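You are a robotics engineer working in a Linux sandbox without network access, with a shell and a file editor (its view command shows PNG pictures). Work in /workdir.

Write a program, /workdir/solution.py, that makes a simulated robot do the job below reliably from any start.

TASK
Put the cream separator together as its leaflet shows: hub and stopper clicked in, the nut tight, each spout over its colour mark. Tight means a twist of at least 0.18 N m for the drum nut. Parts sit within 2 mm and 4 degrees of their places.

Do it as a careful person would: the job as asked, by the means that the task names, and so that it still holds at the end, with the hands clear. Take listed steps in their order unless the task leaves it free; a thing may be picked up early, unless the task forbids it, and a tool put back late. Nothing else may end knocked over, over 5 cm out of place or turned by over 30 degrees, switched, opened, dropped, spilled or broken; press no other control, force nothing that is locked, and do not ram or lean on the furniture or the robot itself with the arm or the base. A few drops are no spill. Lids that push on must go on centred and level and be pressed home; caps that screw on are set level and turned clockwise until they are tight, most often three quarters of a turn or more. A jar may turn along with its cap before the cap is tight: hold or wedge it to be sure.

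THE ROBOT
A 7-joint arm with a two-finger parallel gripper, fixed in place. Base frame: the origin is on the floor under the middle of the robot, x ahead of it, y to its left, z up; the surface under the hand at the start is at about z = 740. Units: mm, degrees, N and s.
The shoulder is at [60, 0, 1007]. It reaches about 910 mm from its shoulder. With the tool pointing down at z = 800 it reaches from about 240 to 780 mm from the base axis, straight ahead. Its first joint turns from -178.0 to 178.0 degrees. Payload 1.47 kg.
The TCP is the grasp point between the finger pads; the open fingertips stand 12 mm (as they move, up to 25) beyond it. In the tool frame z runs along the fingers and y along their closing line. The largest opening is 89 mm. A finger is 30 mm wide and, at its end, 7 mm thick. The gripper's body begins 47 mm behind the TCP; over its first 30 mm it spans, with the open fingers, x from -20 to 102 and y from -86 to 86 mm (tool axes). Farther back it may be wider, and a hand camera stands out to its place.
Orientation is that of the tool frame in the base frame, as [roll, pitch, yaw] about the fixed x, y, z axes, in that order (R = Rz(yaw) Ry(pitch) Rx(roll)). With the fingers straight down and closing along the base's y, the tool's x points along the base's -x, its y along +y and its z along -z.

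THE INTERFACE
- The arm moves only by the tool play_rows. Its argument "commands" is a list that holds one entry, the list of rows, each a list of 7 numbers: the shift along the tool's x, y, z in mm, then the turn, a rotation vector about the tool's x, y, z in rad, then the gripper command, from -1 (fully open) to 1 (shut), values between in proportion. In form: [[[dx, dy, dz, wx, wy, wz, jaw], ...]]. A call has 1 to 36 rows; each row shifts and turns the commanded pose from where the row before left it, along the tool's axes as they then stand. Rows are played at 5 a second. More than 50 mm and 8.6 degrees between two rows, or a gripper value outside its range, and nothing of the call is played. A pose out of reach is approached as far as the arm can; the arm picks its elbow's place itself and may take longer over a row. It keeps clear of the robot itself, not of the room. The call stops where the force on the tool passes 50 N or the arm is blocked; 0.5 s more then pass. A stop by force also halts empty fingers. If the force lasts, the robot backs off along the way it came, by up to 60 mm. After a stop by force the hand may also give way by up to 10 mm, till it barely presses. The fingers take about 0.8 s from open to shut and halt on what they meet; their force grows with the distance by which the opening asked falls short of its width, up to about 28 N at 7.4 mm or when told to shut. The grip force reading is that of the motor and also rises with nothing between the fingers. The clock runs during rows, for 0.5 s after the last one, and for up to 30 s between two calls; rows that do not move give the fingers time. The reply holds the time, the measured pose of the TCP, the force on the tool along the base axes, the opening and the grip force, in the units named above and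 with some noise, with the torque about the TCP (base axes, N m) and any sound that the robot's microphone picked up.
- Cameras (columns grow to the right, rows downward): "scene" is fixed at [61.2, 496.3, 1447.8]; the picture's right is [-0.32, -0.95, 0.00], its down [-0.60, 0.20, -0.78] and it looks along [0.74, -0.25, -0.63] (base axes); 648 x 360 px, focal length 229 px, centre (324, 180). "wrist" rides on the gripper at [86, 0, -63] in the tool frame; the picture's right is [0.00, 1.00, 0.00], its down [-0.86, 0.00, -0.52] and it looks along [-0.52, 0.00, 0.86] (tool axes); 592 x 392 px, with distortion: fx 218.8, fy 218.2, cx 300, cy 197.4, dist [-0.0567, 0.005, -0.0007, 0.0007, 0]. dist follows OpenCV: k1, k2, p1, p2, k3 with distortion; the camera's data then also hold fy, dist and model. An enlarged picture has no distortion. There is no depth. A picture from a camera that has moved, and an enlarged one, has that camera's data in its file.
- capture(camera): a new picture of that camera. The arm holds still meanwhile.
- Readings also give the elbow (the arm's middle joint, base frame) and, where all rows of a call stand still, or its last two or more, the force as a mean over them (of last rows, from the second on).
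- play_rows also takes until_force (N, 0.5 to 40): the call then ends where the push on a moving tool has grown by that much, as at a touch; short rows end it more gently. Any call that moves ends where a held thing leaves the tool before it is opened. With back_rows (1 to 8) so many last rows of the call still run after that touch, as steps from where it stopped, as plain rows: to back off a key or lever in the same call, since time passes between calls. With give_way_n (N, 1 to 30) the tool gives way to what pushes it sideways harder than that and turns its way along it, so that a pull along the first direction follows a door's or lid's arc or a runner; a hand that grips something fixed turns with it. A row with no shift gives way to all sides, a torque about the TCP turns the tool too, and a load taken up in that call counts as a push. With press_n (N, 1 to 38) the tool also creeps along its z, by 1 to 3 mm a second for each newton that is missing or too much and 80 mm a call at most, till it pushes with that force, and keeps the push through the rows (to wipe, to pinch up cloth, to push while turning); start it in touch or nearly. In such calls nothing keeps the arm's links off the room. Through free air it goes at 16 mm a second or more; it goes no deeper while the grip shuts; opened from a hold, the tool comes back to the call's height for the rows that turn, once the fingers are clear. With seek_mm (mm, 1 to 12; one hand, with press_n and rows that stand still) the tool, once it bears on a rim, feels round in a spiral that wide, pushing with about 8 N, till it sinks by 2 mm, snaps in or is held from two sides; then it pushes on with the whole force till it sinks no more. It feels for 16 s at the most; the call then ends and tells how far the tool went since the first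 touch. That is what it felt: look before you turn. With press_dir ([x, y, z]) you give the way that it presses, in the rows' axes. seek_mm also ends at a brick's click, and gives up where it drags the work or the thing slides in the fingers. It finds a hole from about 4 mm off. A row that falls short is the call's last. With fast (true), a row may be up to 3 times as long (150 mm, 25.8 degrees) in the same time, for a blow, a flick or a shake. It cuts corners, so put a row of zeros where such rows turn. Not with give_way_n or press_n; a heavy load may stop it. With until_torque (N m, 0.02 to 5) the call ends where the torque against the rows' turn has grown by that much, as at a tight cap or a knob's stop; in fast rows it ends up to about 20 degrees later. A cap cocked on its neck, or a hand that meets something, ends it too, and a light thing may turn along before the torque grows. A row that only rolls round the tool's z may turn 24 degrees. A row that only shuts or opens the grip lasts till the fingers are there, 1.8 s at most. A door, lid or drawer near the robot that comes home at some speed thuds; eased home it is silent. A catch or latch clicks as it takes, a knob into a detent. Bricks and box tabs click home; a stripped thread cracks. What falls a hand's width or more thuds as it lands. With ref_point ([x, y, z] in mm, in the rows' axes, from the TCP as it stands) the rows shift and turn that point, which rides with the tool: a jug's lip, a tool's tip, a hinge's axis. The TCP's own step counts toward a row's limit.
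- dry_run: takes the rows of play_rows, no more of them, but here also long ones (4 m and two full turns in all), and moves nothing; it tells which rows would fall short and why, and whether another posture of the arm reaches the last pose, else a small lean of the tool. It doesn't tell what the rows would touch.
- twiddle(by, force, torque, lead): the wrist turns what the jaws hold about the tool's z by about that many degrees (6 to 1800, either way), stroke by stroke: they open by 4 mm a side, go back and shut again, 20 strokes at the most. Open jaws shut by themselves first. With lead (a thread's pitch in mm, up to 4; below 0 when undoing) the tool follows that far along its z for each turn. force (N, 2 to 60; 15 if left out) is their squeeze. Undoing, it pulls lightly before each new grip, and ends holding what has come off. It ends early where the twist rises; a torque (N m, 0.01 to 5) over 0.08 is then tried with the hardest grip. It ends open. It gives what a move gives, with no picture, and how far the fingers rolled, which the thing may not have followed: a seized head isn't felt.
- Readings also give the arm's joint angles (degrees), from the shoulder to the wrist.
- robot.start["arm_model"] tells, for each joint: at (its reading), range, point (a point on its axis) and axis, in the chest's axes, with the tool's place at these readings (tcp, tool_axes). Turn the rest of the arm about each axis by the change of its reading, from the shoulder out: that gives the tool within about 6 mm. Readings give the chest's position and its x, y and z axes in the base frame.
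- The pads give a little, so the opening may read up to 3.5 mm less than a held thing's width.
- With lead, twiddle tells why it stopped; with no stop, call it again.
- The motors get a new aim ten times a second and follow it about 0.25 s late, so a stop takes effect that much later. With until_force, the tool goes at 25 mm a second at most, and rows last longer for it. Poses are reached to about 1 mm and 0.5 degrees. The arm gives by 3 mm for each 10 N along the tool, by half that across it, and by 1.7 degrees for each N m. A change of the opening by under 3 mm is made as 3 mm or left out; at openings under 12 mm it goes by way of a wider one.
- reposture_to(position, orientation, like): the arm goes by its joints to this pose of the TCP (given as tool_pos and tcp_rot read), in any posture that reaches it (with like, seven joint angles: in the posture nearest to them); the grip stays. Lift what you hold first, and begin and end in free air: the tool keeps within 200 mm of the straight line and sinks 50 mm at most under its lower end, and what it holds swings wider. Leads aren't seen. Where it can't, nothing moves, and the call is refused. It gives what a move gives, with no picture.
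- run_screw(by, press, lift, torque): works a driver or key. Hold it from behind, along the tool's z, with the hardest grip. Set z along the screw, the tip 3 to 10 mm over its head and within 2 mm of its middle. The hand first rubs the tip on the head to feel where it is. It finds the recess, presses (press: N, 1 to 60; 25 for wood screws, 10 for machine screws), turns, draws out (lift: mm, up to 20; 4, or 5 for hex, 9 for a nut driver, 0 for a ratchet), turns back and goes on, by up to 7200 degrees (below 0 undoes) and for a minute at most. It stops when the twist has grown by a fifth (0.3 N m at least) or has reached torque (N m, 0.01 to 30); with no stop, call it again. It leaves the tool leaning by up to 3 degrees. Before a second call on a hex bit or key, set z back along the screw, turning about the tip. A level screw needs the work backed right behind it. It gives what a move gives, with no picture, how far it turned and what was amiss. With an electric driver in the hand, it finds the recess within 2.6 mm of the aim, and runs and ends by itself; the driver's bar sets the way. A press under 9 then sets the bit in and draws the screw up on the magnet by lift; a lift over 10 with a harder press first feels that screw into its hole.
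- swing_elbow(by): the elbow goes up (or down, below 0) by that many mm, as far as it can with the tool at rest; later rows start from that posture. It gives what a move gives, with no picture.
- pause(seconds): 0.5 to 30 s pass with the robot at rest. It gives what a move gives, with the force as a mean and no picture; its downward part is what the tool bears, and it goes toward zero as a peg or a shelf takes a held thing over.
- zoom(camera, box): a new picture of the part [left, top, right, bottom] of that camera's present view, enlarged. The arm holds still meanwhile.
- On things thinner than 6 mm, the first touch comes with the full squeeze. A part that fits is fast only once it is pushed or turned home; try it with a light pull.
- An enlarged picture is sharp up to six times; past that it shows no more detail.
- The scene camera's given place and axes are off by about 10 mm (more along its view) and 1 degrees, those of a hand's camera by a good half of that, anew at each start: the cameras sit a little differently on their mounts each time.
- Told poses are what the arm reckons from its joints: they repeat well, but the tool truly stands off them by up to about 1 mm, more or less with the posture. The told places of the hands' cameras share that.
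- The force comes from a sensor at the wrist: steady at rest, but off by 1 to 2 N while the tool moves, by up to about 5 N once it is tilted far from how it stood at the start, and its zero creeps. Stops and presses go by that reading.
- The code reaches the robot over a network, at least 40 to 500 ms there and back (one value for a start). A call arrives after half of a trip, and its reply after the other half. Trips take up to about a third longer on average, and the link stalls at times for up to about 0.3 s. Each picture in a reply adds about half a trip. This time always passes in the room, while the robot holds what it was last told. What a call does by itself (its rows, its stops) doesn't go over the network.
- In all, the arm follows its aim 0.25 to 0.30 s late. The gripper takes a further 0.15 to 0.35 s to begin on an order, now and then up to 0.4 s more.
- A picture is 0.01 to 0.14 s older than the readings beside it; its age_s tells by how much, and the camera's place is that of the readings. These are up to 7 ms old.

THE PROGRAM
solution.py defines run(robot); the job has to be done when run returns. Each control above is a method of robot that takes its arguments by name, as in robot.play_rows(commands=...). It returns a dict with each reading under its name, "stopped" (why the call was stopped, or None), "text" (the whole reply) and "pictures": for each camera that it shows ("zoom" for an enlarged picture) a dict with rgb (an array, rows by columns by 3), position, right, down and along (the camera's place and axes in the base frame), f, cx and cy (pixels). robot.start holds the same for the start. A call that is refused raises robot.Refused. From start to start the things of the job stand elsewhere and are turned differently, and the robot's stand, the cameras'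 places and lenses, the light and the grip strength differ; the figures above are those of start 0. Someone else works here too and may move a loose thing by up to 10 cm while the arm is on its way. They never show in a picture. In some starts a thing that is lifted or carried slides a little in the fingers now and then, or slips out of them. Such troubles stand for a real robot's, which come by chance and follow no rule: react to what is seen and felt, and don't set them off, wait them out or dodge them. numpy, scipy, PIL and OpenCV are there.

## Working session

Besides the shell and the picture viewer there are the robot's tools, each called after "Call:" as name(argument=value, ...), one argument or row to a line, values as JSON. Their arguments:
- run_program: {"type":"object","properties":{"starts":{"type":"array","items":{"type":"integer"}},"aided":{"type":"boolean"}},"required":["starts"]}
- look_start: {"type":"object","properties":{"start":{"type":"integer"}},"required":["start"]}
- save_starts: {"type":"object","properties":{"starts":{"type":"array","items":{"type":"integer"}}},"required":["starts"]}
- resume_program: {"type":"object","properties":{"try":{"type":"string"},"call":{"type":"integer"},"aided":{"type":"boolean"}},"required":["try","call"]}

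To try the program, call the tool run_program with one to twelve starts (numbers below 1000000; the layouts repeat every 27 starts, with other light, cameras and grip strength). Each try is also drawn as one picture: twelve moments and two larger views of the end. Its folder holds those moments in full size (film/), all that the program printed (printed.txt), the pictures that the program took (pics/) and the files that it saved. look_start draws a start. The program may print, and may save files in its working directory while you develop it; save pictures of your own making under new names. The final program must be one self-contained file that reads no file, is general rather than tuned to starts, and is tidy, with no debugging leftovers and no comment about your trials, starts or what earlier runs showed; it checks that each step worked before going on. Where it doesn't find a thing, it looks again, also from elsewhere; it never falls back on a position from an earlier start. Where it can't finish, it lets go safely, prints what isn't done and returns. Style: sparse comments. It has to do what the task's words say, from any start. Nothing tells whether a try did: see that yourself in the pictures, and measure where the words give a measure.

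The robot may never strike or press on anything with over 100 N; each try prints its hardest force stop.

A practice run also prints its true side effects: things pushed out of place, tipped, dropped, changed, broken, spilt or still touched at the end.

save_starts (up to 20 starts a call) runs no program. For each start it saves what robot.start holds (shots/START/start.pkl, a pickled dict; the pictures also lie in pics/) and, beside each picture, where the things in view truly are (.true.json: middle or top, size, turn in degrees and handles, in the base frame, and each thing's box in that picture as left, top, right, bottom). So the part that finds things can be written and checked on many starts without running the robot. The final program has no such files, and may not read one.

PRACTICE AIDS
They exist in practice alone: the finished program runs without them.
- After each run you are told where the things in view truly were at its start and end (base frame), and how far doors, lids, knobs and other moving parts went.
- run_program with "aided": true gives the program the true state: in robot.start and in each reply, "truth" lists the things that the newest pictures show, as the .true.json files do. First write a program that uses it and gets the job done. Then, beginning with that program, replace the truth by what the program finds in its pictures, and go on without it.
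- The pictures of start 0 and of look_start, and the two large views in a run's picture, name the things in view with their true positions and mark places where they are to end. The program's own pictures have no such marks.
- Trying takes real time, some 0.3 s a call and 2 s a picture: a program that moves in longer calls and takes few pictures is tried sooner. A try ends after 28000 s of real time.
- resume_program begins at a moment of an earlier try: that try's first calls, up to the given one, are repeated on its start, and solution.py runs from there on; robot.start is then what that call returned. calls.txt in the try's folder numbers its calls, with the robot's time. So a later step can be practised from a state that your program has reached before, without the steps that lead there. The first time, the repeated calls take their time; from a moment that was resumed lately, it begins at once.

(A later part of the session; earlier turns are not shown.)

```bash
cd /workdir && sed -n 400,800p src/i_job.py
```

```text
            if self.lower(height, spread * (1.8 if shape in (HUB, STOPPER) else 1)):
                return self.let_go()
            self.arm.shift(UP * 10)
        self.arm.shift(UP * above)
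        self.lay_down()
        raise Mishap(f'the {shape.name} did not go on')

    def lower(self, height, spread):
        """Lowers the held part till it is near enough its seat; where it catches, tries beside."""
        arm, shape, goal = self.arm, self.held.shape, self.goal(height)
        enough, push = RELEASE.get(shape, (2.5, 3.5))
        if enough is None:
            enough, goal = STEM_LEDGE - height - 5, goal.shifted(UP * 5)
        bearings = (90, 270, 0, 180) if spread < 2 else (90, 270, 30, 210, 150, 330)
        for beside in (np.zeros(3), *(spread * heading(bearing(goal.R[:, 1]) + np.array(bearings)))):
            aim = goal.shifted(beside)
            arm.move(Pose(at_height(aim.p, arm.aim.p[2]), aim.R))
            arm.feel(aim.shifted(-UP * (1 + push / 2)), force=push)
            self.check_hold()
            if arm.pose.p[2] - goal.p[2] < enough or not self.grip.fits(arm.opening):
                return True
            arm.shift(UP * (3 + push / 2))
        return False

    # ------------------------------------------------------------ making sure

    def inspect(self, shape, height):
        """The part as it now sits on the tower, and whether that is right."""
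        scene, seat = self.scene, self.seat(shape, height)
        points = np.vstack([seat(shape.cloud), around(seat.p, 62)])
        toward = bearing(seat.R[:, 0]) + 180 if shape.has_chute else self.azimuth(seat.p)
        views = [self.photo(points)]
        for side in (30, -60, None):
            self.place_tower(views[-1:], others=[(shape, seat)])
            seat, others = self.seat(shape, height), scene.others()
            raised = [seat.shifted(UP * z) for z in (0, 4, 9, 18)]
            free = best_of([judge(shape, pose, views, others, 3., (5, 5, 8, 10)) for pose in raised])
            free = settle(free, views, others, (), 10)
            level = judge(shape, seat, views, others, 2.5, (3, 3, .05, .03))
            thing = level if level.score > .92 * free.score else free
            aimed = not shape.has_chute or aim_chute(thing, views, others)
            right = aimed and self.sits(thing, seat)
            if right or side is None:
                return thing, right
            views = views[-1:] + [self.look(points, slant(toward + side, 22), 220.)]

    @staticmethod
    def sits(thing, seat):
        """Whether the part is on its seat, or, if it has yet to be pressed or screwed home, ready for that."""
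        d, shape = thing.pose.p - seat.p, thing.shape
        off, high, tilt = (2.5, RELEASE[shape][0] + 1, 9) if shape in PRESSED else (1.6, 1.6, 2.5)
        off += 2 * (shape in ROAMING)
        turned = shape.has_chute and angle(thing.pose.R[:, 0], seat.R[:, 0]) > 2.5
        return thing.score > .25 and norm(d[:2]) < off and -3 < d[2] < high and thing.pose.tilt < tilt and not turned

    def over_axis(self, level, opening, wrist=None):
        """Brings the upright hand over the tower with its finger ends at that level."""
        arm, scene = self.arm, self.scene
        point = scene.base(at_height(scene.built[-1][1].p, level + finger_tip(opening)))
        poses = [Pose(point, tool_down(yaw)) for yaw in range(0, 360, 15)]
        costs = 0. if wrist is None else ((np.degrees(self.kinematics.reach(poses)[0][:, 6]) - wrist) / 30) ** 2
        pose = self.choose(poses, costs, -20., 10., opening)
        self.open_to(opening)
        self.travel(pose.shifted(UP * 15))
        arm.move(pose)
        return pose

    def touch(self, pose, level):
        """Feels down from the pose for a top that should be at the level; tells how much higher it is."""
        arm = self.arm
        aim = Pose(at_height(pose.p, self.scene.base.p[2] + level + finger_tip(arm.opening)), pose.R)
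        if not arm.feel(aim.shifted(UP * 5), step=3.):
            arm.feel(aim.shifted(-UP * 4), step=1.)
        return arm.pose.p[2] - aim.p[2]

    def press_home(self, level):
        """Presses a part's top till it clicks, giving way sideways so as not to drag the tower."""
        arm = self.arm
        pose = self.over_axis(level + 20, 0.)
        arm.rest(3)
        free = arm.force
        self.touch(pose, level)
        for _ in range(24):
            arm.rest(2)
            force = arm.force - free
            if force[2] > (12 if arm.clicks else 41):
                break
            step = (np.r_[np.clip(.17 * force[:2], -1, 1), -1.6] + .3 * heading(self.azimuth(pose.p))) @ arm.pose.R
            arm.play([[*step, 0, 0, 0, arm.jaw]])
        arm.move(pose.shifted(UP * 10), step=4.)
        if arm.clicks:
            return True
        arm.move(pose)
        high = self.touch(pose, level)
        arm.move(pose)
        return abs(high) < 1.2

    def reseat_hub(self):
        """Presses the hub home again if it was heard to come off its spindle."""
        arm = self.arm
        if arm.popped and self.scene.top == STEM_TOP:
            arm.clicks = 0
            if not self.press_home(STEM_TOP):
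                raise Mishap('the hub does not go home')
        arm.popped = False

    def stacked(self, level):
        """Feels on both sides of the stem whether the discs stand as high as they should."""
        pose = self.over_axis(self.scene.top + 14, 22.)
        for _ in range(3):
            high = self.touch(pose, level)
            if high < 2:
                break
            self.arm.feel(self.arm.pose.shifted(-UP * 6), force=7.)
            self.arm.shift(UP * 12)
            pose = Pose(pose.p, pose.R @ turn(UP, -60 * np.sign(self.arm.joints[6])))
            self.arm.move(pose)
        self.arm.move(pose)
        return high

    def centre_gasket(self, height):
        """Works the gasket toward the middle of the hub's flange; tells whether it lies flat around the step there."""
        scene = self.scene
        for near in (1.1, 1.1, 1.1, 1.3, 1.5, 1.5):
            seat = self.seat(GASKET, height)
            view = self.look(around(seat.p, 62), slant(self.azimuth(seat.p) + 180, 18), 190.)
            if not self.place_tower([view], others=[(GASKET, seat)]):
                self.gauge()
                continue
            seat = self.seat(GASKET, height)
            riding = [seat.shifted(d * heading(a) + .9 * UP) for d in (2, 4, 6.5, 9, 12) for a in range(0, 360, 20)]
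            others = scene.others()
            gasket = best_of([judge(GASKET, pose, [view], others, 1.5, (1, 1, .3, .8)) for pose in [seat] + riding])
            off = (gasket.pose.p - seat.p) * [1, 1, 0]
            if gasket.score < .4 or norm(off) < near:
                return gasket.score >= .4
            self.pinch_gasket(seat.p + 2 * UP, off)
        return False

    def pinch_gasket(self, point, off):
        """Pinches the gasket and the flange beneath it into line, leaning to pass the stem."""
        arm, opening = self.arm, min(2 * GASKET.radius + 6 + max(2 * norm(off), 6), 86)
        ways = list(product((0, -15, 15, -30, 30), (-90, 90), (36, 42)))
        poses = [Pose(point, tool_down(bearing(off) + beside + side, lean)) * Pose(UP * (5 - finger_tip(opening)))
                 for beside, side, lean in ways]
        pose = self.choose(poses, np.array([(beside / 12) ** 2 for beside, _, _ in ways]), 0., 4., opening)
        self.open_to(opening)
        self.travel(pose.shifted(UP * 35))
        if not arm.feel(pose, step=3.):
            arm.grip(2 * GASKET.radius + .5)
            arm.grip(opening)
        arm.ease_off(UP, 20, 45)

    def true_up(self, part):
        """Brings a part of the tower onto the housing's axis; tells whether it is near enough."""
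        (shape, place), bias = part, np.zeros(3)
        self.gauge()
        for _ in range(5):
            if norm(place.p[:2]) < .9:
                break
            out = unit(place.p * [1, 1, 0])
            self.nudge(shape, self.scene.base(at_height(-bias, place.p[2])), bearing(out))
            self.gauge()
            bias += .5 * out * (out @ place.p)
        return norm(place.p[:2]) < 1.7

    def nudge(self, shape, seat, off):
        """Closes the fingers on a part where it ought to be; a wide ring is only pushed, by the outer finger."""
        arm, grip = self.arm, GRIPS[shape][0]
        shut, radius = (13.5, shape.radius - 13.5 / 2) if grip.radius else (0, 0)
        point = seat + UP * (grip.height - 2 + finger_tip(grip.width))
        ways = list(product((0, -15, 15, -30, 30), (-90, 90)))
        poses = [Pose(point + radius * heading(off + beside), tool_down(off + beside + flip)) for beside, flip in ways]
        pose = self.choose(poses, np.array([(beside / 10) ** 2 for beside, _ in ways]), -2., 2., grip.opening + 2)
        self.open_to(grip.opening + 2)
        self.travel(pose.shifted(UP * 25))
        if not arm.feel(pose, step=3.):
            arm.trim(pose)
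            arm.grip(shut)
            arm.grip(grip.opening + 2)
        arm.ease_off(UP, 16, 40)

    def aim_spouts(self):
        """The rings may creep round while others are put on them: turns each spout back over its mark."""
        scene, disturbed = self.scene, False
        spouts = [part for part in scene.built if part[0].has_chute]
        for _ in range(8):
            for shape, _ in spouts:
                self.find_mark(shape)
            views = self.gauge(self.marks[SKIM][1] + 225 - self.azimuth(scene.base.p))
            astray = [(place, off) for shape, place in spouts if abs(off := self.sight_chute(shape, place, views)) > 2]
            if astray:
                self.turn_spout(*astray[0])
            elif not disturbed:
                return
            else:
                self.true_up(scene.built[-1])
            disturbed = bool(astray)
        raise Stuck('the spouts do not stay over their marks')

    def sight_chute(self, shape, place, views):
        """Brings a spout's bearing up to date; tells how far it is from its mark's."""
        view = min(views, key=lambda view: angle(view.pose.p - self.scene.base.p, place.R[:, 0]))
        spout = Thing(shape, self.as_shown(view) * place)
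        others = [thing for thing in self.scene.others() if thing.shape is not shape]
        if not any(aim_chute(spout, [view], others, span) for span in (12., 60.)):
            raise Mishap(f'the chute of the {shape.name} does not show')
        place.R = spout.pose.R
        return wrap(bearing(place.R[:, 0]) - self.marks[shape][1])

    def turn_spout(self, place, off):
        """Pinches the chute where it ought to be, leaning out to pass the bowl."""
        arm, step = self.arm, np.clip(off, -11, 11)
        toward, opening = bearing(place.R[:, 0]) - step, 34 + 3.9 * abs(step)
        point = self.scene.base(at_height(96 * heading(toward), place.p[2] + 14))
        poses = [Pose(point, tool_down(toward, lean) @ turn(UP, flip)) * Pose(UP * (11 - finger_tip(opening)))
                 for lean, flip in product(range(-70, 1, 6), (0, 180))]
        pose = self.choose(poses, 0., 1., 6., opening)
        self.open_to(opening)
        self.travel(pose * Pose(-45 * UP))
        if not arm.feel(pose, step=3.):
            arm.trim(pose)
            arm.grip(CHUTE_WIDTH - .5)
            arm.grip(CHUTE_WIDTH + 14)
        arm.ease_off(-pose.axis, 20, 50)

    def tighten(self, nut, height):
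        """Screws the nut down, over again if it drags the hood aside; tells whether it is tight on the hood."""
        arm, hood = self.arm, self.scene.built[-2]
        self.reach_nut(min(nut.pose.p[2] - self.scene.base.p[2], height + 11), -70)
        arm.grip(0)
        arm.play([[0, 0, 0, 0, 0, np.radians(10), arm.jaw]] * 12, press_n=5, until_torque=.3)
        for allowed in (1.35, 1.35, 1.5, 1.7, np.inf):
            tight = any((self.run_down() or runs > 1) and self.holds_twist(height) for runs in range(7))
            self.leave_nut()
            self.gauge()
            if not tight or norm(hood[1].p[:2]) < allowed:
                break
            self.reach_nut(height, 60)
            arm.grip(0)
            arm.play([[0, 0, 0, 0, 0, np.radians(-10), arm.jaw]] * 12)
            self.leave_nut()
            self.true_up(hood)
            self.reach_nut(height, -70)
        pose = self.over_axis(self.scene.top + 8, 23.)
        high = self.touch(pose, height + NUT.height)
        arm.move(pose)
        return tight and abs(high) < 2

    def reach_nut(self, level, wrist):
        pose = self.over_axis(self.scene.top + 8, NUT_OPENING, wrist)
        self.arm.feel(Pose(at_height(pose.p, self.scene.base.p[2] + level + 3 + finger_tip(2 * NUT.radius)), pose.R))

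    def leave_nut(self):
        self.arm.grip(NUT_OPENING)
        self.arm.shift(UP * 30)

    def run_down(self):
        """Spins the nut with a light grip; tells whether it met its seat."""
        self.arm.note(self.robot.twiddle(by=1800, force=10, torque=.07, lead=1.5))
        return bool(self.arm.stopped)

    def holds_twist(self, height):
        """Turns the nut on, a degree at a time, till it bears the twist."""
        arm, self.twist = self.arm, 0.
        self.leave_nut()
        self.reach_nut(height, -70)
        arm.rest(3)
        free = arm.twist
        arm.grip(0)
        for _ in range(40):
            arm.play([[0, 0, 0, 0, 0, np.radians(1), arm.jaw]])
            self.twist = max(self.twist, arm.twist - free)
            if self.twist > TWIST:
                break
        return self.twist > LEAST_TWIST

    def finish(self, thing, height):
        if thing.shape is NUT:
            return self.tighten(thing, height)
        if thing.shape in PRESSED and not self.press_home(height + thing.shape.height):
            return False
        return thing.shape not in ROAMING or self.true_up(self.scene.built[-1]) or thing.shape is STOPPER

    def secure(self, shape, height):
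        """Finishes the part that was put on and counts it to the tower; where it sits wrong, it is loose again."""
        scene, place = self.scene, Pose(UP * height)
        high = self.stacked(height + shape.height) if shape in (DISC, NECKED) else None
        if self.centre_gasket(height) if shape is GASKET else high is not None and abs(high) < 2:
            scene.built.append((shape, place))
            return True
        thing, right = self.inspect(shape, height)
        if shape in ROAMING:
            place = Pose(at_height(thing.pose.p - scene.base.p, height), swing(thing.pose.axis, UP) @ thing.pose.R)
        if right and shape not in (GASKET, DISC) and not (shape is NECKED and high > 0):
            scene.built.append((shape, place))
            try:
                right = self.finish(thing, height)
            finally:
                scene.built.pop()
            if right:
                scene.built.append((shape, place))
                return True
        things = [thing] * (thing.score > .3 and not scene.under_seat(thing, height))
        if not things or thing.score < .5:
            things += self.search_tower(shape, height)
        if things:
            scene.loose.append(best_of(things))
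        return False

    # ------------------------------------------------------------ the steps

    def attempt(self, shape, height, choosy):
        seats = self.seats(shape, height)
        if self.held and self.held.shape is not shape:
            self.lay_down()
        if not self.held:
            self.reseat_hub()
        if not self.held and not self.placed:
            thing = self.locate(shape)
            near = self.in_the_way(thing)
            for other, on in near:
                if on and self.set_aside(other):
                    return False
            if not self.pick(thing, seats, choosy):
                if not (self.set_aside(thing, seats) or any(self.set_aside(other) for other, _ in near)):
                    self.forget(thing)
                    raise Mishap(f'there is no way to take the {shape.name}')
                return False
        if not self.placed:
            self.arm.clicks, loose = 0, len(self.scene.loose)
            try:
                self.put_on(height)
            finally:
                over_tower = norm((self.arm.pose.p - self.scene.base.p)[:2]) < shape.radius + 45
                self.placed = over_tower and not self.held and len(self.scene.loose) == loose
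        self.reseat_hub()
        secured, self.placed = self.secure(shape, height), False
        if not secured:
            raise Mishap(f'the {shape.name} does not sit right')
        return True

    def mount(self, shape, height):
        for tries in range(12):
            try:
                if self.attempt(shape, height, tries % 3 == 0):
                    return
            except (Mishap, self.robot.Refused) as mishap:
                print(f'Trying again: {mishap}.')
        raise Stuck(f'the {shape.name} could not be put on')

    def persist(self, step, *details):
        """Does a step, over again after a mishap."""
        for _ in range(3):
            try:
                return step(*details)
            except (Mishap, self.robot.Refused) as mishap:
                print(f'Trying again: {mishap}.')
        return step(*details)

    def assemble(self):
        self.persist(self.get_bearings)
        self.persist(self.survey, [shape for shape, _ in self.steps])
        while self.steps:
            self.mount(*self.steps[0])
            self.steps.pop(0)
        self.persist(self.aim_spouts)

    def withdraw(self):
        """Lays down what is still in the hand, and takes the hand clear."""
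        arm = self.arm
        try:
            if self.held:
                self.lay_down()
        except (Stuck, Mishap) as trouble:
            print(f'Setting it down where it is: {trouble}.')
        if self.held:
            arm.feel(Pose(at_height(arm.pose.p, TABLE), arm.pose.R), step=4.)
            self.let_go()
        arm.grip(arm.opening + 8)
        arm.shift(UP * 60)


def run(robot):
    job = Job(robot)
    try:
        job.assemble()
        off, name = max((norm(place.p[:2]), shape.name) for shape, place in job.scene.built)
        print(f'Done: the nut bears {job.twist:.2f} N m; farthest off the axis is the {name}, by {off:.1f} mm.')
    except (Stuck, Mishap, robot.Refused) as trouble:
        left = ', '.join(shape.name for shape, _ in job.steps) or 'the check of the spouts'
        print(f'Stopped: {trouble}. Not done: {left}.')
    job.withdraw()
```

```bash
cd /workdir && cat src/b_shapes.py; cat dev/runlib.py dev/off.py dev/why.py; cat dev/wrap.py; cat /tmp/t.py
```

```text
# ---------------------------------------------------------------- shapes of the parts

class Shape:
    """A body of revolution, given by its section (radius, height), counter-clockwise, and bars fixed to it.

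    `rests` are the tilts at which it usually lies, `falls` those at which it may also lie after a fall.
    """

    def __init__(self, name, colour, section, bars=(), bar_frame=Pose(), rests=(0,), falls=()):
        self.name, self.colour, self.rests, self.falls = name, colour, rests, falls
        self.bars, self.bar_frame = np.array(bars, float).reshape(-1, 2, 3), bar_frame
        self.has_chute = bool(bars and section)
        self.a = np.array(section, float).reshape(-1, 2)
        self.b = np.roll(self.a, -1, 0)
        self.normal = unit((self.b - self.a)[:, ::-1] * [1, -1])
        self.radius, self.height = self.a.max(0) if section else np.abs(self.bars).max((0, 1))[::2]
        self.middle = np.array([0, 0, self.height / 2])
        self.extent = np.hypot(self.radius, self.height / 2)
        self.step = np.clip(self.radius / 9, 2, 5)
        rows = [*self._round_creases(), *self._bar_creases()]
        self.crease, self.tangent, *self.faces, self.bend = map(np.array, zip(*rows))
        self.skin, self.skin_normal = self._make_skin(self.step * 1.6)
        self.cloud = self._make_cloud()
        self.bounds = np.array([[self.cloud.min(0), self.cloud.max(0)]])
        self.girth = np.array([self.a[self.a[:, 1] >= z - 1, 0].max(initial=0) for z in range(int(self.height) + 1)])
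        self.sketches = None

    def _round_creases(self):
        """Points on the creases: place, direction, the two faces' normals and the angle between them."""
        for (r, z), m, n in zip(self.a, np.roll(self.normal, 1, 0), self.normal):
            bend = np.degrees(np.arctan2(m[0] * n[1] - m[1] * n[0], m @ n))
            if r > 0 and abs(bend) > 12:
                for out in heading(np.linspace(0, 360, int(max(16, 2 * np.pi * r / self.step)), endpoint=False)):
                    yield out * r + UP * z, np.cross(UP, out), out * m[0] + UP * m[1], out * n[0] + UP * n[1], bend

    def _bar_creases(self):
        axes = self.bar_frame.R.T
        for box, k, i, j in product(self.bars, range(3), (0, 1), (0, 1)):
            length = box[1, k] - box[0, k]
            count = int(length / (self.step + length / 60) + .4)
            for t in (np.arange(count) + .5) / max(count, 1):
                p = np.roll([box[0, k] + t * length, box[i, k - 2], box[j, k - 1]], k)
                yield self.bar_frame(p), axes[k], axes[k - 2] * (2 * i - 1), axes[k - 1] * (2 * j - 1), 90.

    def _make_skin(self, step):
        points, normals = [np.zeros((0, 3))], [np.zeros((0, 3))]
        for a, b, n in zip(self.a, self.b, self.normal):
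            count = int(norm(b - a) / step + .7)
            for r, z in a + (b - a) * ((np.arange(count) + .5) / max(count, 1))[:, None]:
                if r > 0:
                    out = heading(np.linspace(0, 360, int(2 * np.pi * r / step) + 3)[1:])
                    points.append(out * r + UP * z)
                    normals.append(out * n[0] + UP * n[1])
        return np.vstack(points), np.vstack(normals)

    def _make_cloud(self):
        points = np.vstack([self.crease[self.bend > 0], self.skin])
        return points[np.unique(np.round(points / (1.5 * self.step)), axis=0, return_index=True)[1]]

    def blocks(self, points, eye):
        """Whether the body lies between each point and the eye (both in its own frame)."""
        d = eye - points
        nr, nz = self.normal.T
        gap = np.sum(self.normal * self.a, 1) - nz * points[:, 2:]
        slope = nz * d[:, 2:]
        A = nr ** 2 * np.sum(d[:, :2] ** 2, 1)[:, None] - slope ** 2
        B = nr ** 2 * np.sum(d[:, :2] * points[:, :2], 1)[:, None] + gap * slope
        C = nr ** 2 * np.sum(points[:, :2] ** 2, 1)[:, None] - gap ** 2
        root = np.sqrt(np.maximum(B * B - A * C, 0))
        t = (np.stack([root, -root]) - B) / np.where(np.abs(A) < 1e-9, 1e-9, A)
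        r = np.hypot(points[:, :1] + t * d[:, :1], points[:, 1:2] + t * d[:, 1:2]) - self.a[:, 0]
        z = points[:, 2:] + t * d[:, 2:] - self.a[:, 1]
        along = z * nr - r * nz
        on = (np.abs(r * nr + z * nz) < .01) & (along >= 0) & (along <= norm(self.b - self.a))
        hit = (on & (t > 0) & (t < 1)).any((0, 2))
        return hit | boxes_block(self.bars, self.bar_frame.local(points), self.bar_frame.local(eye))

    def edges(self, eye):
        """Points, directions and weights of the edges that show from the eye."""
        front = [np.sum(f * (eye - self.crease), 1) > 0 for f in self.faces]
        outline = (front[0] != front[1]) & (self.bend > 0)
        keep = outline | (front[0] & front[1] & (np.abs(self.bend) > 30))
        inner = np.where(self.bend > 0, .5, .2) * np.minimum(np.abs(self.bend) / 90, 1) ** 2
        points, tangents = [self.crease[keep]], [self.tangent[keep]]
        lifts, weights = [unit(self.faces[0] + self.faces[1])[keep]], [np.where(outline, 1, inner)[keep]]
        for a, b, n in zip(self.a, self.b, self.normal):
            count = int(norm(b - a) / self.step + .3)
            cosine = n @ (a - [0, eye[2]]) / max(n[0] * np.hypot(eye[0], eye[1]), 1e-9)
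            if count and n[0] > .05 and abs(cosine) < 1:
                rz = a + (b - a) * ((np.arange(count) + .5) / count)[:, None]
                for side in (-1, 1):
                    out = heading(bearing(eye) + side * np.degrees(np.arccos(cosine)))
                    points.append(out * rz[:, :1] + UP * rz[:, 1:])
                    tangents.append(np.tile(UP * n[0] - out * n[1], (count, 1)))
                    lifts.append(np.tile(out * n[0] + UP * n[1], (count, 1)))
                    weights.append(np.ones(count))
        points, tangents, lifts, weights = map(np.concatenate, (points, tangents, lifts, weights))
        keep = ~self.blocks(points + .2 * lifts, eye)
        return points[keep], tangents[keep], weights[keep]

    def surface(self, eye):
        points = (self.skin + .2 * self.skin_normal)[np.sum(self.skin_normal * unit(eye - self.skin), 1) > .3]
        points = points[::len(points) // 120 + 1]
        return points[~self.blocks(points, eye)]

    def sketch(self, degrees):
        """A few edge points, their directions and surface points, as seen that far off the axis."""
        if self.sketches is None:
            rows = []
            for a in np.radians(np.arange(3, 180, 6)):
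                eye = self.middle + 350 * np.array([np.sin(a), 0, np.cos(a)])
                (p, t, w), skin = self.edges(eye), self.surface(eye)
                w = np.cumsum(w * (norm(p[:, :2]) < self.radius + .1) * norm(np.cross(t, unit(eye - p))))
                pick = np.searchsorted(w, (np.arange(44) + .5) / 44 * w[-1])
                spread = np.linspace(0, len(skin) - 1, 16).astype(int)
                rows.append(np.vstack([p[pick], p[pick] + .5 * t[pick], skin[spread]]) - self.middle)
            self.sketches = np.float32(rows)
        return self.sketches[np.minimum(degrees // 6, 29).astype(int)]

    def lowest(self, R):
        """Height of the lowest point over the body's origin, for an orientation."""
        return np.min(self.a[:, 1] * R[2, 2] - self.a[:, 0] * np.sqrt(max(1 - R[2, 2] ** 2, 0)))


SPIGOT = [(50.3, 6), (50.3, 0), (52.2, 0), (54.1, 2), (54.1, 6.3), (57.5, 6.3)]
SPOUT = [(36, 6)] + SPIGOT + [(57.5, 42), (54.7, 42), (54.7, 9), (38.5, 9), (38.5, 20.3), (36, 20.3)]
CHUTE = [[(0, 7.7, 0), (56, 9.9, 14.3)], [(0, -9.9, 0), (56, -7.7, 14.3)]], Pose((56, 0, 10.5), turn(Y_AXIS, 6))
CONE = [(23.5, 0), (25, 0), (25, 2.8), (13, 16.2), (12, 16.2)]

HOUSING = Shape('housing', 'red', [
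    (0, 0), (76, 0), (76, 10), (57.15, 81), (57.15, 96), (54.5, 96), (54.5, 78.2), (10, 78.2), (10, 84.3),
    (3.9, 84.3), (3.9, 99.2), (3.05, 100.2), (0, 100.2)])
HUB = Shape('hub', 'grey', [
    (4.2, 16), (4.2, 1), (5, 0), (31, 0), (31, 8), (25.8, 8), (25.8, 9.8), (12, 9.8), (12, 23.7), (8.9, 23.7),
    (8.9, 60), (7.8, 60), (7.8, 80), (0, 80), (0, 16)], rests=(0, 108))
GASKET = Shape('gasket', 'red', [(27, 0), (31, 0), (31, 4), (27, 4)])
DISC = Shape('cone disc', 'grey', CONE + [(12, 18), (9.6, 18), (9.6, 13.9), (12, 13.9)], falls=(130, 180))
NECKED = Shape('long necked disc', 'blue', CONE + [(12, 24), (9.6, 24), (9.6, 13.9), (12, 13.9)], falls=(122, 180))
HOOD = Shape('hood', 'grey', [
    (27.7, 0), (31.1, 0), (31.1, 30), (17.1, 45), (17.1, 54), (13.6, 54), (13.6, 44), (27.7, 29)], falls=(90, 180))
NUT = Shape('nut', 'yellow', [(8.6, 0), (17, 0), (17, 12), (8.6, 12)], falls=(90,))
SKIM = Shape('skim milk spout', 'grey', SPOUT, *CHUTE)
CREAM = Shape('cream spout', 'yellow', SPOUT, *CHUTE)
CHAMBER = Shape('float chamber', 'grey', [(0, 6)] + SPIGOT + [
    (57.5, 32), (54.7, 32), (54.7, 9), (28.5, 9), (28.5, 15), (26.2, 15), (26.2, 9), (0, 9)])
FLOAT = Shape('float', 'red', [(0, 0), (21, 0), (24, 3), (24, 13), (21, 16), (0, 16)], falls=(90,))
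BOWL = Shape('milk bowl', 'grey', [(0, 6)] + SPIGOT + [
    (80, 46.5), (80, 66), (77, 66), (77, 47.5), (55, 9), (10.8, 9), (10.8, 25), (5.8, 25), (5.8, 9), (0, 9)])
STOPPER = Shape('stopper', 'blue', [
    (0, 0), (4, 0), (5.3, 2), (5.3, 12), (8.2, 12), (8.2, 16), (5.2, 16), (5.2, 50), (8, 50), (11, 53), (11, 67),
    (8, 70), (0, 70)], rests=(0, 90))
# These sit with some play, so their places are measured.
ROAMING = HOOD, SKIM, CREAM, CHAMBER, FLOAT, BOWL, STOPPER
PEG = Shape('peg', 'warm', [(0, 0), (12, 0), (12, 21), (7, 21), (7, 27), (0, 27)])
PEGS = [(x, -10.5, 0) for x in (-129, -43, 43, 129)] + [(x, -111, 0) for x in (-129, -43)]
SLAB = [(-164.5, -159.5, -10), (164.5, 159.5, 0)]
BOARDS = [Shape('drum board', 'green', (), [SLAB, [(26, -144, 0), (32, -78, 8)], [(54, -144, 0), (60, -78, 8)]]),
          Shape('spout board', 'green', (), [SLAB, [(121, -34, 0), (149, -6, 15)]])]

import sys; sys.path.insert(0,'/workdir/dev')
from tools import *
NAMES={'separator housing':HOUSING,'rubber gasket':GASKET,'cone disc':DISC,'long necked disc':NECKED,'drum hood':HOOD,'skim milk spout':SKIM,'cream spout':CREAM,'float chamber':CHAMBER,'hollow float':FLOAT,'milk bowl':BOWL,'drum nut':NUT,'drum hub':HUB,'milk stopper':STOPPER}
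class Run:
    def __init__(s,name):
        s.dir=glob.glob(f'/workdir/runs/{name}*')[0]; s.d=d=pickle.load(open(s.dir+'/pics.pkl','rb'))
        s.cam=Camera(d['start']); s.cam.fix=Pose(*d['fix']); s.cam.told=Pose(*d['told']) if 'told' in d else s.cam.told; s.pics={n:(p,w,t) for n,p,w,t in d['pics']}; s.cache={}
    def __getitem__(s,n):
        if n not in s.cache: s.cache[n]=View(s.pics[n][0],s.cam,s.pics[n][1])
        return s.cache[n]
    def truth(s,n,shape,near=None):
        c=[t for t in s.pics[n][2] or [] if NAMES.get(t['name']) is shape]
        if not c: return None
        if near is not None: c.sort(key=lambda t:norm(np.array(t['centre'])-near))
        t=c[0]; m=np.array(t['centre'],float)-(27.5*heading(t['yaw']-90) if shape.has_chute else 0)
        R=turn(UP,t['yaw']-90); return Thing(shape,Pose(m-R@shape.middle,R),t['tilt'])
def refine(build,x0,obs,slack=(5,5,5,3,3),rounds=4,prior=.05):
    """obs: list of [view,pose,others]; build(x)->Shape"""
    x=np.array(x0,float)
    for it in range(rounds):
        sh=build(x); sc=[]
        for o in obs:
            o[1],s=fit([(sh,Pose())],o[1],[o[0]],2. if it==0 else 1.,slack,o[2] if len(o)>2 else ()); sc.append(s)
        H=np.eye(len(x))*prior; g=-prior*(x-x0)
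        for o in obs:
            v,po=o[:2]; sh=build(x); p,d,e,w,c=v.misfit(sh,po,1.,o[2] if len(o)>2 else ()); k=w*c*robust(e,1.2); J=[]
            if len(p)<12: continue
            for i in range(len(x)):
                y=x.copy(); y[i]+=.02; s2=build(y); q=po(s2.edges(po.local(v.pose.p))[0]); j=np.argmin(norm(p[:,None]-q[None]),1); dd=q[j]-p
                J.append(np.where(norm(dd)<.1,np.sum(dd*d,1)/.02,0))
            J=np.array(J).T; A=np.c_[d,np.cross(p-po.p,d)]; AA=A.T@(A*k[:,None])+np.diag(np.r_[1/np.square(slack[:3]),1/np.radians([slack[3],slack[3],slack[4]])**2])*.1
            B=J.T@(A*k[:,None]); H+=J.T@(J*k[:,None])-B@np.linalg.solve(AA,B.T); g+=J.T@(k*e)-B@np.linalg.solve(AA,A.T@(k*e))
        x=x+np.linalg.solve(H,g); print(x.round(2),'sd',(.3/np.sqrt(np.diag(H))).round(2),'score %.3f'%np.mean(sc))
    return x
def refine_all(sh,obs,slack=(3,3,1.,2,1),rounds=4):
    rs=sorted(set(sh.a[:,0])-{0}); zs=sorted(set(sh.a[:,1])-{0,sh.height}); x0=np.array(rs+zs)
    def build(x):
        R=dict(zip(rs,x[:len(rs)])); Z=dict(zip(zs,x[len(rs):]))
        return Shape(sh.name,sh.colour,[(R.get(r,r),Z.get(z,z)) for r,z in sh.a],sh.bars.tolist(),sh.bar_frame)
    import io,contextlib
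    b=io.StringIO()
    with contextlib.redirect_stdout(b): x=refine(build,x0,obs,slack,rounds,prior=1.)
    L=b.getvalue().split('score '); print(sh.name,len(obs),L[1][:5],L[-1][:5],' '.join('%s%g%+.2f'%('r' if i<len(rs) else 'z',a,d) for i,(a,d) in enumerate(zip(x0,x-x0)) if abs(d)>.08))
    return build(x)
def joint(build,x0,views,reaches=(5,4,3,2,1.5,1,1),others=lambda v:[]):
    x=np.array(x0,float)
    for reach in reaches:
        items=build(x); alts=[]
        for i in range(len(x)):
            y=x.copy(); y[i]+=.01; alts.append(build(y))
        H=np.eye(len(x))*.02; g=np.zeros(len(x))
        for v in views:
            for k,(sh,po) in enumerate(items):
                p,d,e,w,c=v.misfit(sh,po,reach,items[:k]+items[k+1:]+others(v))
                if len(p)<3: continue
                kk=w*c*robust(e,reach*1.2); J=[]
                for alt in alts:
                    s2,p2=alt[k]; q=p2(s2.edges(p2.local(v.pose.p))[0]); dd=q[np.argmin(norm(p[:,None]-q[None]),1)]-p
                    J.append(np.where(norm(dd)<.1,np.sum(dd*d,1)/.01,0))
                J=np.array(J).T; H+=J.T@(J*kk[:,None]); g+=J.T@(kk*e)
        x=x+np.linalg.solve(H,g)
    print(x.round(1).tolist(),'sd',(.5/np.sqrt(np.diag(H))).round(1).tolist()); return x
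import sys; sys.path.insert(0,'/workdir/dev')
from runlib import *
SHAPES={v.name:v for v in NAMES.values()}
class Fake:
    def __init__(s,st): s.start=st
def job(run,state='state0'):
    d=pickle.load(open(glob.glob(f'/workdir/runs/{run}*')[0]+f'/{state}.pkl','rb')); j=Job(Fake(d['start']))
    if 'told' in d: j.camera.told=Pose(*d['told'])
    s=j.scene; j.camera.fix=Pose(*d['fix']); s.boards=[Pose(*b) for b in d['boards']]; s.borders=[Pose(*b) for b in d['borders']]; s.screens=[(Pose(*a),b) for a,b in d['screens']]
    s.base=Pose(*d['base']); s.built=[(SHAPES[a],Pose(*b)) for a,b in d['built']]; s.loose=[Thing(SHAPES[a],Pose(*b),c) for a,b,c in d['loose']]; s.unknown_top=None
    j.marks={SHAPES[k]:(v[0][0],v[1]) for k,v in d['marks'].items()}; j.steps=STEPS[len(s.built)-1:]
    put(j,Pose(at_height(s.base.p,1000),tool_down(j.azimuth(s.base.p)))); return j
def put(j,pose): j.arm.pose=j.arm.aim=pose; j.arm.joints=j.kinematics.reach([pose])[0][0]
def r1(x): return np.round(x,1).tolist()
from off import *
def why(j,thing,top=6):
    ways,room,cloud=grasps(thing),Room(j.scene,thing),thing.cloud
    sunk=room.clearance(cloud,box_distance)
    print(thing.shape.name,r1(thing.middle),'tilt %.0f az %.0f'%(thing.pose.tilt,wrap(bearing(thing.pose.axis)-j.azimuth(thing.middle))),'clear %.1f'%sunk,'near',[(o.shape.name,on) for o,on in j.in_the_way(thing)])
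    sunk=max(sunk,-2)*(sunk<2.5)
    tools=[thing.pose*w.tool for w in ways]; q,costs=j.effort(tools,[t.shifted(UP*50) for t in tools],[t.shifted(-55*t.axis) for t in tools]); rows=[]
    for i,w in enumerate(ways):
        if not np.isfinite(costs[i]): continue
        g=w.grip; s=tools[i]; t=s.shifted(s.axis*(finger_tip(g.width)-finger_tip(g.opening))); L=j.kinematics.links(q[i])
        gap=room.gaps(t,g.opening,links=L)[0]; own=Room.nearest(cloud,t,hand_boxes(g.opening)); back=min(min(room.gaps(t.shifted(-d*t.axis),g.opening)) for d in (25,55))
        floor=min(room.floor(s,g.width),*(room.floor(t.shifted(-d*t.axis),g.opening) for d in (0,5,10,16))); own2=Room.nearest(cloud,s,hand_boxes(g.width)); gap2=room.gaps(s,g.width)[0]
        f=floor-sunk+(1.6 if g.shallow else .5)
        rows.append((min(gap,f,own-1,back,own2+2.5,gap2+2),'gap %.1f (no arm %.1f, shut %.1f) floor %.1f own %.1f/%.1f back %.1f lean %.0f tilt %.0f w %g h %g reach %g'%(gap,room.gaps(t,g.opening)[0],gap2,floor,own,own2,back,angle(w.tool.axis,-UP),angle(t.axis,-UP),g.width,g.height,w.reach)))
    rows.sort(key=lambda r:-r[0]); print(len(ways),'ways',len(rows),'reachable',sum(r[0]>0 for r in rows),'free')
    for r in rows[:top]: print('  ',r[1])
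def plans(j,only=None):
    for t in j.scene.loose:
        if only and t.shape not in only: continue
        h=dict(STEPS)[t.shape]; t0=time.time()
        if t.shape.has_chute: j.marks.setdefault(t.shape,(j.scene.base.p,j.azimuth(j.scene.base.p)+180+(45 if t.shape is CREAM else -45)))
        seats=[j.seat(t.shape,h)*Pose(R=turn(UP,y)) for y in range(0,360,360 if t.shape.has_chute else 20)]
        o=[]
        for s in (seats,()):
            w,c=j.plan(t,s); o.append('None' if w is None else '%.0f w%g lean %.0f reach %g'%(c,w.grip.width,angle(w.tool.axis,-UP),w.reach))
            if w is not None and c<12: break
        print('  ',t.shape.name,'tilt %.0f'%t.pose.tilt,' | '.join(o),'%.1fs'%(time.time()-t0))


# ================= development wrapper (not part of the final program)
import pickle, time, traceback
NAMES={'separator housing':HOUSING,'rubber gasket':GASKET,'cone disc':DISC,'long necked disc':NECKED,'drum hood':HOOD,'skim milk spout':SKIM,'cream spout':CREAM,'float chamber':CHAMBER,'hollow float':FLOAT,'milk bowl':BOWL,'drum nut':NUT,'drum hub':HUB,'milk stopper':STOPPER}
class DEV: t0=time.time(); truth=[]; time=0; n=0; job=None; pics=[]
import builtins
def log(*a):
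    with open('log.txt','a') as f: builtins.print('[%4.0f|%3d]'%(DEV.time,DEV.n),*a,file=f)
def print(*a):
    log('!!',*a)
    if not a[0].startswith(('Trying','Laying')): builtins.print(a[0][:110])
def r1(x): return np.round(x,1).tolist()
class Spy:
    def __init__(s,robot): s._r=robot
    def __getattr__(s,k):
        f=getattr(s._r,k)
        if k in('start','Refused'): return f
        def g(**kw):
            d=f(**kw); DEV.n+=1
            if d.get('truth') and k=='zoom': DEV.truth=d['truth']
            DEV.time=d.get('time_s',DEV.time)
            extra=[l for l in d['text'].split('\n') if l.startswith(('heard','fingers rolled','strokes'))]
            if extra or (d.get('stopped') and not('until_force' in kw and 'changed by as much' in d['stopped'])): log('     .',k,DEV.n,(d.get('stopped') or '')[:70],extra,d.get('tool_pos'),'F',d.get('wrist_force'),'w',d.get('grip_width'),d.get('joint angles') if 'blocked' in (d.get('stopped') or '') else '')
            if k=='zoom': DEV.pics.append((DEV.n,d['pictures']['zoom'],DEV.job.arm.opening,d.get('truth')))
            return d
        return g
def terr(shape,pose):
    c=[]
    for t in DEV.truth:
        if NAMES.get(t['name']) is shape:
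            m=np.array(t['centre'])-(27.5*heading(t['yaw']-90) if shape.has_chute else 0); c.append((norm(pose(shape.middle)-m),pose(shape.middle)-m,t))
    if not c: return 'no truth'
    _,d,t=min(c,key=lambda x:x[0])
    return 'err %s tilt %.1f/%d'%(r1(d),pose.tilt,t['tilt'])+(' yaw %.1f'%wrap(bearing(pose.R[:,0])-t['yaw']+90) if shape.has_chute else '')
def draw(view,items,name):
    im=np.ascontiguousarray(cv2.resize(np.clip(view.rgb,0,255).astype(np.uint8)[...,::-1],None,fx=1.5,fy=1.5,interpolation=cv2.INTER_CUBIC)); items=[tuple(i) for i in items]
    for k,(sh,po) in enumerate(items):
        p,uv,n,w=view.outline(sh,po,items[:k]+items[k+1:])
        for (u,v),ww in zip(uv,w): cv2.circle(im,(int(((u+.5)*1.5-.5)*16),int(((v+.5)*1.5-.5)*16)),16,(255,0,255) if ww>.55 else (255,255,0),-1,cv2.LINE_AA,4)
    cv2.imwrite('o%03d_%s.jpg'%(DEV.n,name.replace(' ','_')),im)
def hook(name,cls=Job):
    def deco(after):
        f=getattr(cls,name)
        def g(self,*a,**k):
            r=f(self,*a,**k)
            try: after(self,r,*a,**k)
            except Exception: log(traceback.format_exc())
            return r
        setattr(cls,name,g)
    return deco
@hook('align_camera')
def _(j,r,*a): log('camera',r1(j.camera.fix.p),r1(np.degrees(rotvec(j.camera.fix.R))),'base',r1(j.scene.base.p),terr(HOUSING,j.scene.base))
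@hook('get_bearings')
def _(j,r): log('register',r1(j.camera.told.p),r1(j.arm.offset.p),np.degrees(rotvec(j.arm.offset.R)).round(2))
@hook('survey')
def _(j,views,*a):
    T={}
    for n,p,w,tr in DEV.pics[-len(views)-6:]:
        for t in tr or []: T[t['name'],tuple(t['centre'])]=t
    DEV.truth=list(T.values())
    log('survey; boards',[(r1(b.p[:2]),r1(bearing(b.R[:,0]))) for b in j.scene.boards],'screens',[r1(b.local(s[0].p)[:2]) for b,s in zip(j.scene.boards+j.scene.boards[1:],j.scene.screens)])
    if len(j.steps)==16: save(j,'state0.pkl')
    for t in j.scene.loose: log('   ',t.shape.name,r1(t.middle),'%.2f'%t.score,terr(*t))
@hook('search')
def _(j,r,shapes,*a): log('search',[s.name for s in shapes],[(t.shape.name,r1(t.middle),'%.2f'%t.score,terr(*t)) for t in j.scene.loose if t.shape in shapes])
@hook('look_again')
def _(j,r,t): log('  again',r,t.shape.name,r1(t.middle),'%.2f'%t.score,'->%.2f'%judge(t.shape,t.pose,t.views[:1],j.scene.others(t),2.,(1,1,1,2)).score,terr(*t)); draw(t.views[0],[t],'again_'+t.shape.name)
@hook('search_tower')
def _(j,r,shape,h): log('search_tower',shape.name,[(r1(t.middle-j.scene.base.p),'%.2f'%t.score,terr(*t)) for t in sorted(r,key=lambda t:-t.score)[:2]])
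@hook('fits',Grip)
def _(g,r,w):
    if not r: log('  unfit',g.width,w)
@hook('plan')
def _(j,r,thing,seats=()):
    w,c=r
    if w is None: return log('  plan',thing.shape.name,None)
    T=thing.pose*w.tool; log('  plan',thing.shape.name,'cost %.1f'%c,'w',w.grip.width,'lean %.0f'%angle(w.tool.axis,-UP),'tool tilt %.0f'%angle(T.axis,-UP),r1(T.p),'q',np.degrees(j.kinematics.reach([T])[0][0]).round().astype(int).tolist())
_settle=settle
def settle(*a,**k):
    DEV.settled=_settle(*a,**k); return DEV.settled
_confirm=Job.confirm
def confirm(j,thing):
    try:
        r=_confirm(j,thing); log('  confirm',thing.shape.name,'moved %.1f'%r,'%.2f'%DEV.settled.score,terr(*thing)); draw(thing.views[0],[thing]+j.scene.others(thing)+j.scene.pegs,'see_'+thing.shape.name); return r
    except Mishap:
        log('  confirm FAILED %.2f'%DEV.settled.score,terr(*DEV.settled)); draw(DEV.settled.views[0],[DEV.settled],'miss_'+thing.shape.name); raise
Job.confirm=confirm
@hook('close_on')
def _(j,r,thing,way): tool=thing.pose*way.tool; log('  gripped w',j.arm.opening,'reach',way.reach,'short %.1f'%((tool.p-j.arm.pose.p)@tool.axis),'q',np.degrees(j.arm.joints).round().astype(int).tolist())
_polish=polish
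def polish(*a,**k):
    DEV.best=_polish(*a,**k); return DEV.best
_sight=Job.sight_held
def sight_held(j,view):
    old=j.held.pose; r=_sight(j,view); sh,po=j.held
    log('  held %.2f'%DEV.best.score,'shift',r1(po(sh.middle)-old(sh.middle)),'turn %.1f'%angle(po.axis,old.axis),terr(sh,view.tool*po)); DEV.hv=view; return r
Job.sight_held=sight_held
DEV.moves=[]
for _n in('move','feel'):
    def _w(f,_n=_n):
        def g(arm,*poses,**k):
            a=arm.pose; r=f(arm,*poses,**k)
            if poses: DEV.moves.append((DEV.n,_n,a.p,a.R,poses[-1].p,poses[-1].R,arm.pose.p,arm.pose.R,arm.force,arm.stopped))
            return r
        return g
    setattr(Arm,_n,_w(getattr(Arm,_n)))
_fit=fit
def fit(*a,**k):
    DEV.fitted=_fit(*a,**k); return DEV.fitted
@hook('place_tower')
def _(j,r,views,*a,**k):
    log('  tower',r,'%.2f'%DEV.fitted[1],r1(j.scene.base.p),terr(HOUSING,j.scene.base))
    if views: draw(views[-1],j.scene.others()+list(k.get('others',())),'tower')
@hook('lower')
def _(j,r,h,*a): log('  lowered',r,[r1(m[6]-j.goal(h).p) for m in DEV.moves if m[1]=='feel' and m[0]>DEV.sighted],'F',r1(j.arm.force),'w',j.arm.opening)
@hook('sight')
def _(j,r,*a): DEV.sighted=DEV.n
@hook('inspect')
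def _(j,r,shape,h):
    t,ok=r; log('  inspect',ok,'%.2f'%t.score,r1(t.pose.p-j.scene.base.p-UP*h),terr(*t),'views',len(t.views)); draw(t.views[-1],[t],'inspect_'+shape.name)
@hook('gauge')
def _(j,r,*a):
    s=j.scene; log('  gauge',[(int(bearing(v.pose.p-s.base.p)-j.azimuth(s.base.p)),int(angle(v.pose.p-s.base((0,0,s.top/2)),UP))) for v in r],terr(HOUSING,s.base)[:22],' '.join('%s %+.1f%+.1f'%(a.name[:7],*b.p[:2]) for a,b in s.showing if a in ROAMING))
@hook('nudge')
def _(j,r,sh,seat,off): log('  nudge %.0f'%off,r1(seat-j.scene.base.p))
@hook('pinch_gasket')
def _(j,r,p,off): log('  pinched',r1(off))
@hook('centre_gasket')
def _(j,r,*a): log('  centred',r)
@hook('roll_down')
def _(j,r,pose): log('  rolled from %.0f'%pose.tilt,'F',r1(j.arm.force))
@hook('lay_down')
def _(j,r,*a): log('  laid',r1(j.arm.pose.p),'tool tilt %.0f'%angle(j.arm.pose.axis,-UP))
@hook('touch')
def _(j,r,pose,level): log('  touch',level,'%+.1f'%r)
@hook('find_mark')
def _(j,r,shape):
    r=j.marks[shape][1]; h=[t for t in DEV.truth if t['name']=='separator housing']; log('  mark %.1f'%r,'rel %.1f'%wrap(r-h[0]['yaw']+90) if h else '')
@hook('sight_chute')
def _(j,r,sh,pl,views): log('  chute',sh.name,'%+.1f'%r,terr(sh,j.scene.base*pl))
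@hook('turn_spout')
def _(j,r,pl,off): log('  turned',pl.p[2],'%+.1f'%off,'tool tilt %.0f'%angle(j.arm.pose.axis,-UP))
@hook('holds_twist')
def _(j,r,h): log('  twist %.2f'%j.twist,r)
SHAPES={v.name:v for v in NAMES.values()}
def save(j,name=None):
    s=j.scene; P=lambda p:(p.p,p.R); st=j.start
    pickle.dump(dict(told=P(j.camera.told),offset=P(j.arm.offset),start={k:v for k,v in st.items()},fix=P(j.camera.fix),boards=[P(b) for b in s.boards],borders=[P(b) for b in s.borders],screens=[(P(a),b) for a,b in s.screens],base=P(s.base),
        built=[(a.name,P(b)) for a,b in s.built],loose=[(t.shape.name,P(t.pose),t.score) for t in s.loose],marks={k.name:(P(Pose(v[0])),v[1]) for k,v in j.marks.items()}),open(name or 'state%d.pkl'%DEV.n,'wb'))
def restore(j,d):
    if 'told' in d: j.camera.told=Pose(*d['told']); j.arm.offset=Pose(*d['offset'])
    s=j.scene; j.camera.fix=Pose(*d['fix']); s.boards=[Pose(*b) for b in d['boards']]; s.borders=[Pose(*b) for b in d['borders']]; s.screens=[(Pose(*a),b) for a,b in d['screens']]
    s.base=Pose(*d['base']); s.built=[(SHAPES[a],Pose(*b)) for a,b in d['built']]; s.loose=[Thing(SHAPES[a],Pose(*b),c) for a,b,c in d['loose']]; s.unknown_top=None
    j.marks={SHAPES[k]:(v[0][0],v[1]) for k,v in d['marks'].items()}; j.steps=STEPS[len(s.built)-1:]
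@hook('mount')
def _(j,r,shape,h): log('== MOUNTED',shape.name,h,'call',DEV.n); save(j)
_run=run
def run(robot):
    init=Job.__init__
    def init2(j,r):
        DEV.job=j
        if 'RESUME' in globals():
            now=r.start; d=pickle.load(open(RESUME if isinstance(RESUME,str) else RESUME[min(RESUME,key=lambda t:abs(t-now['time_s']))],'rb')); r.start=d['start']; init(j,r); j.arm.note(now); j.arm.jaw=max(-1.,1-2*j.arm.opening/88.8); restore(j,d); j.arm.note(now); j.get_bearings=lambda:None
            j.survey=lambda *a,**k:j.__dict__.pop('survey')
        else: init(j,r)
        j.start=r.start
        if 'tweak' in globals(): tweak(j)
    Job.__init__=init2
    try: _run(Spy(robot))
    except Exception: log(traceback.format_exc()); builtins.print('CRASH')
    finally:
        Job.__init__=init
        j=DEV.job; pickle.dump(dict(moves=DEV.moves,pics=DEV.pics,start=j.start,told=(j.camera.told.p,j.camera.told.R),fix=(j.camera.fix.p,j.camera.fix.R)),open('pics.pkl','wb')); log('end, real %.0f s'%(time.time()-DEV.t0))
from runlib import *
r=Run('068_start30'); ns=[n for n in sorted(r.pics) if 64<n<100]; print(ns)
ims=[]
for P in ([143,652,759],[194,540,759],[2,546,759]):
    P=np.array(P,float); th=Thing(DISC,Pose(P-UP*9))
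    vs=views_of(th,[r[n] for n in ns],3); row=[]
    print(P,[ '%.2f'%judge(DISC,th.pose,[v]).score for v in vs],'tint',['%.2f'%v.tint(DISC,th.pose).mean() for v in vs], 'all %.2f'%settle(th,vs).score)
    for v in vs[:2]:
        u,w=v.project(P).astype(int); h=55
        pad=lambda im:cv2.copyMakeBorder(im,h,h,h,h,0)[w:w+2*h,u:u+2*h]
        a=pad(v.rgb.astype(np.uint8)[...,::-1].copy()); g=pad(np.dstack([v.colours['grey'],v.colours['green'],v.colours['warm']]))
        row+= [cv2.resize(x,(280,280),interpolation=cv2.INTER_CUBIC) for x in (np.clip(a*1.6,0,255).astype(np.uint8),g)]
    ims.append(np.hstack(row))
cv2.imwrite('/tmp/m.png',np.vstack(ims))
```

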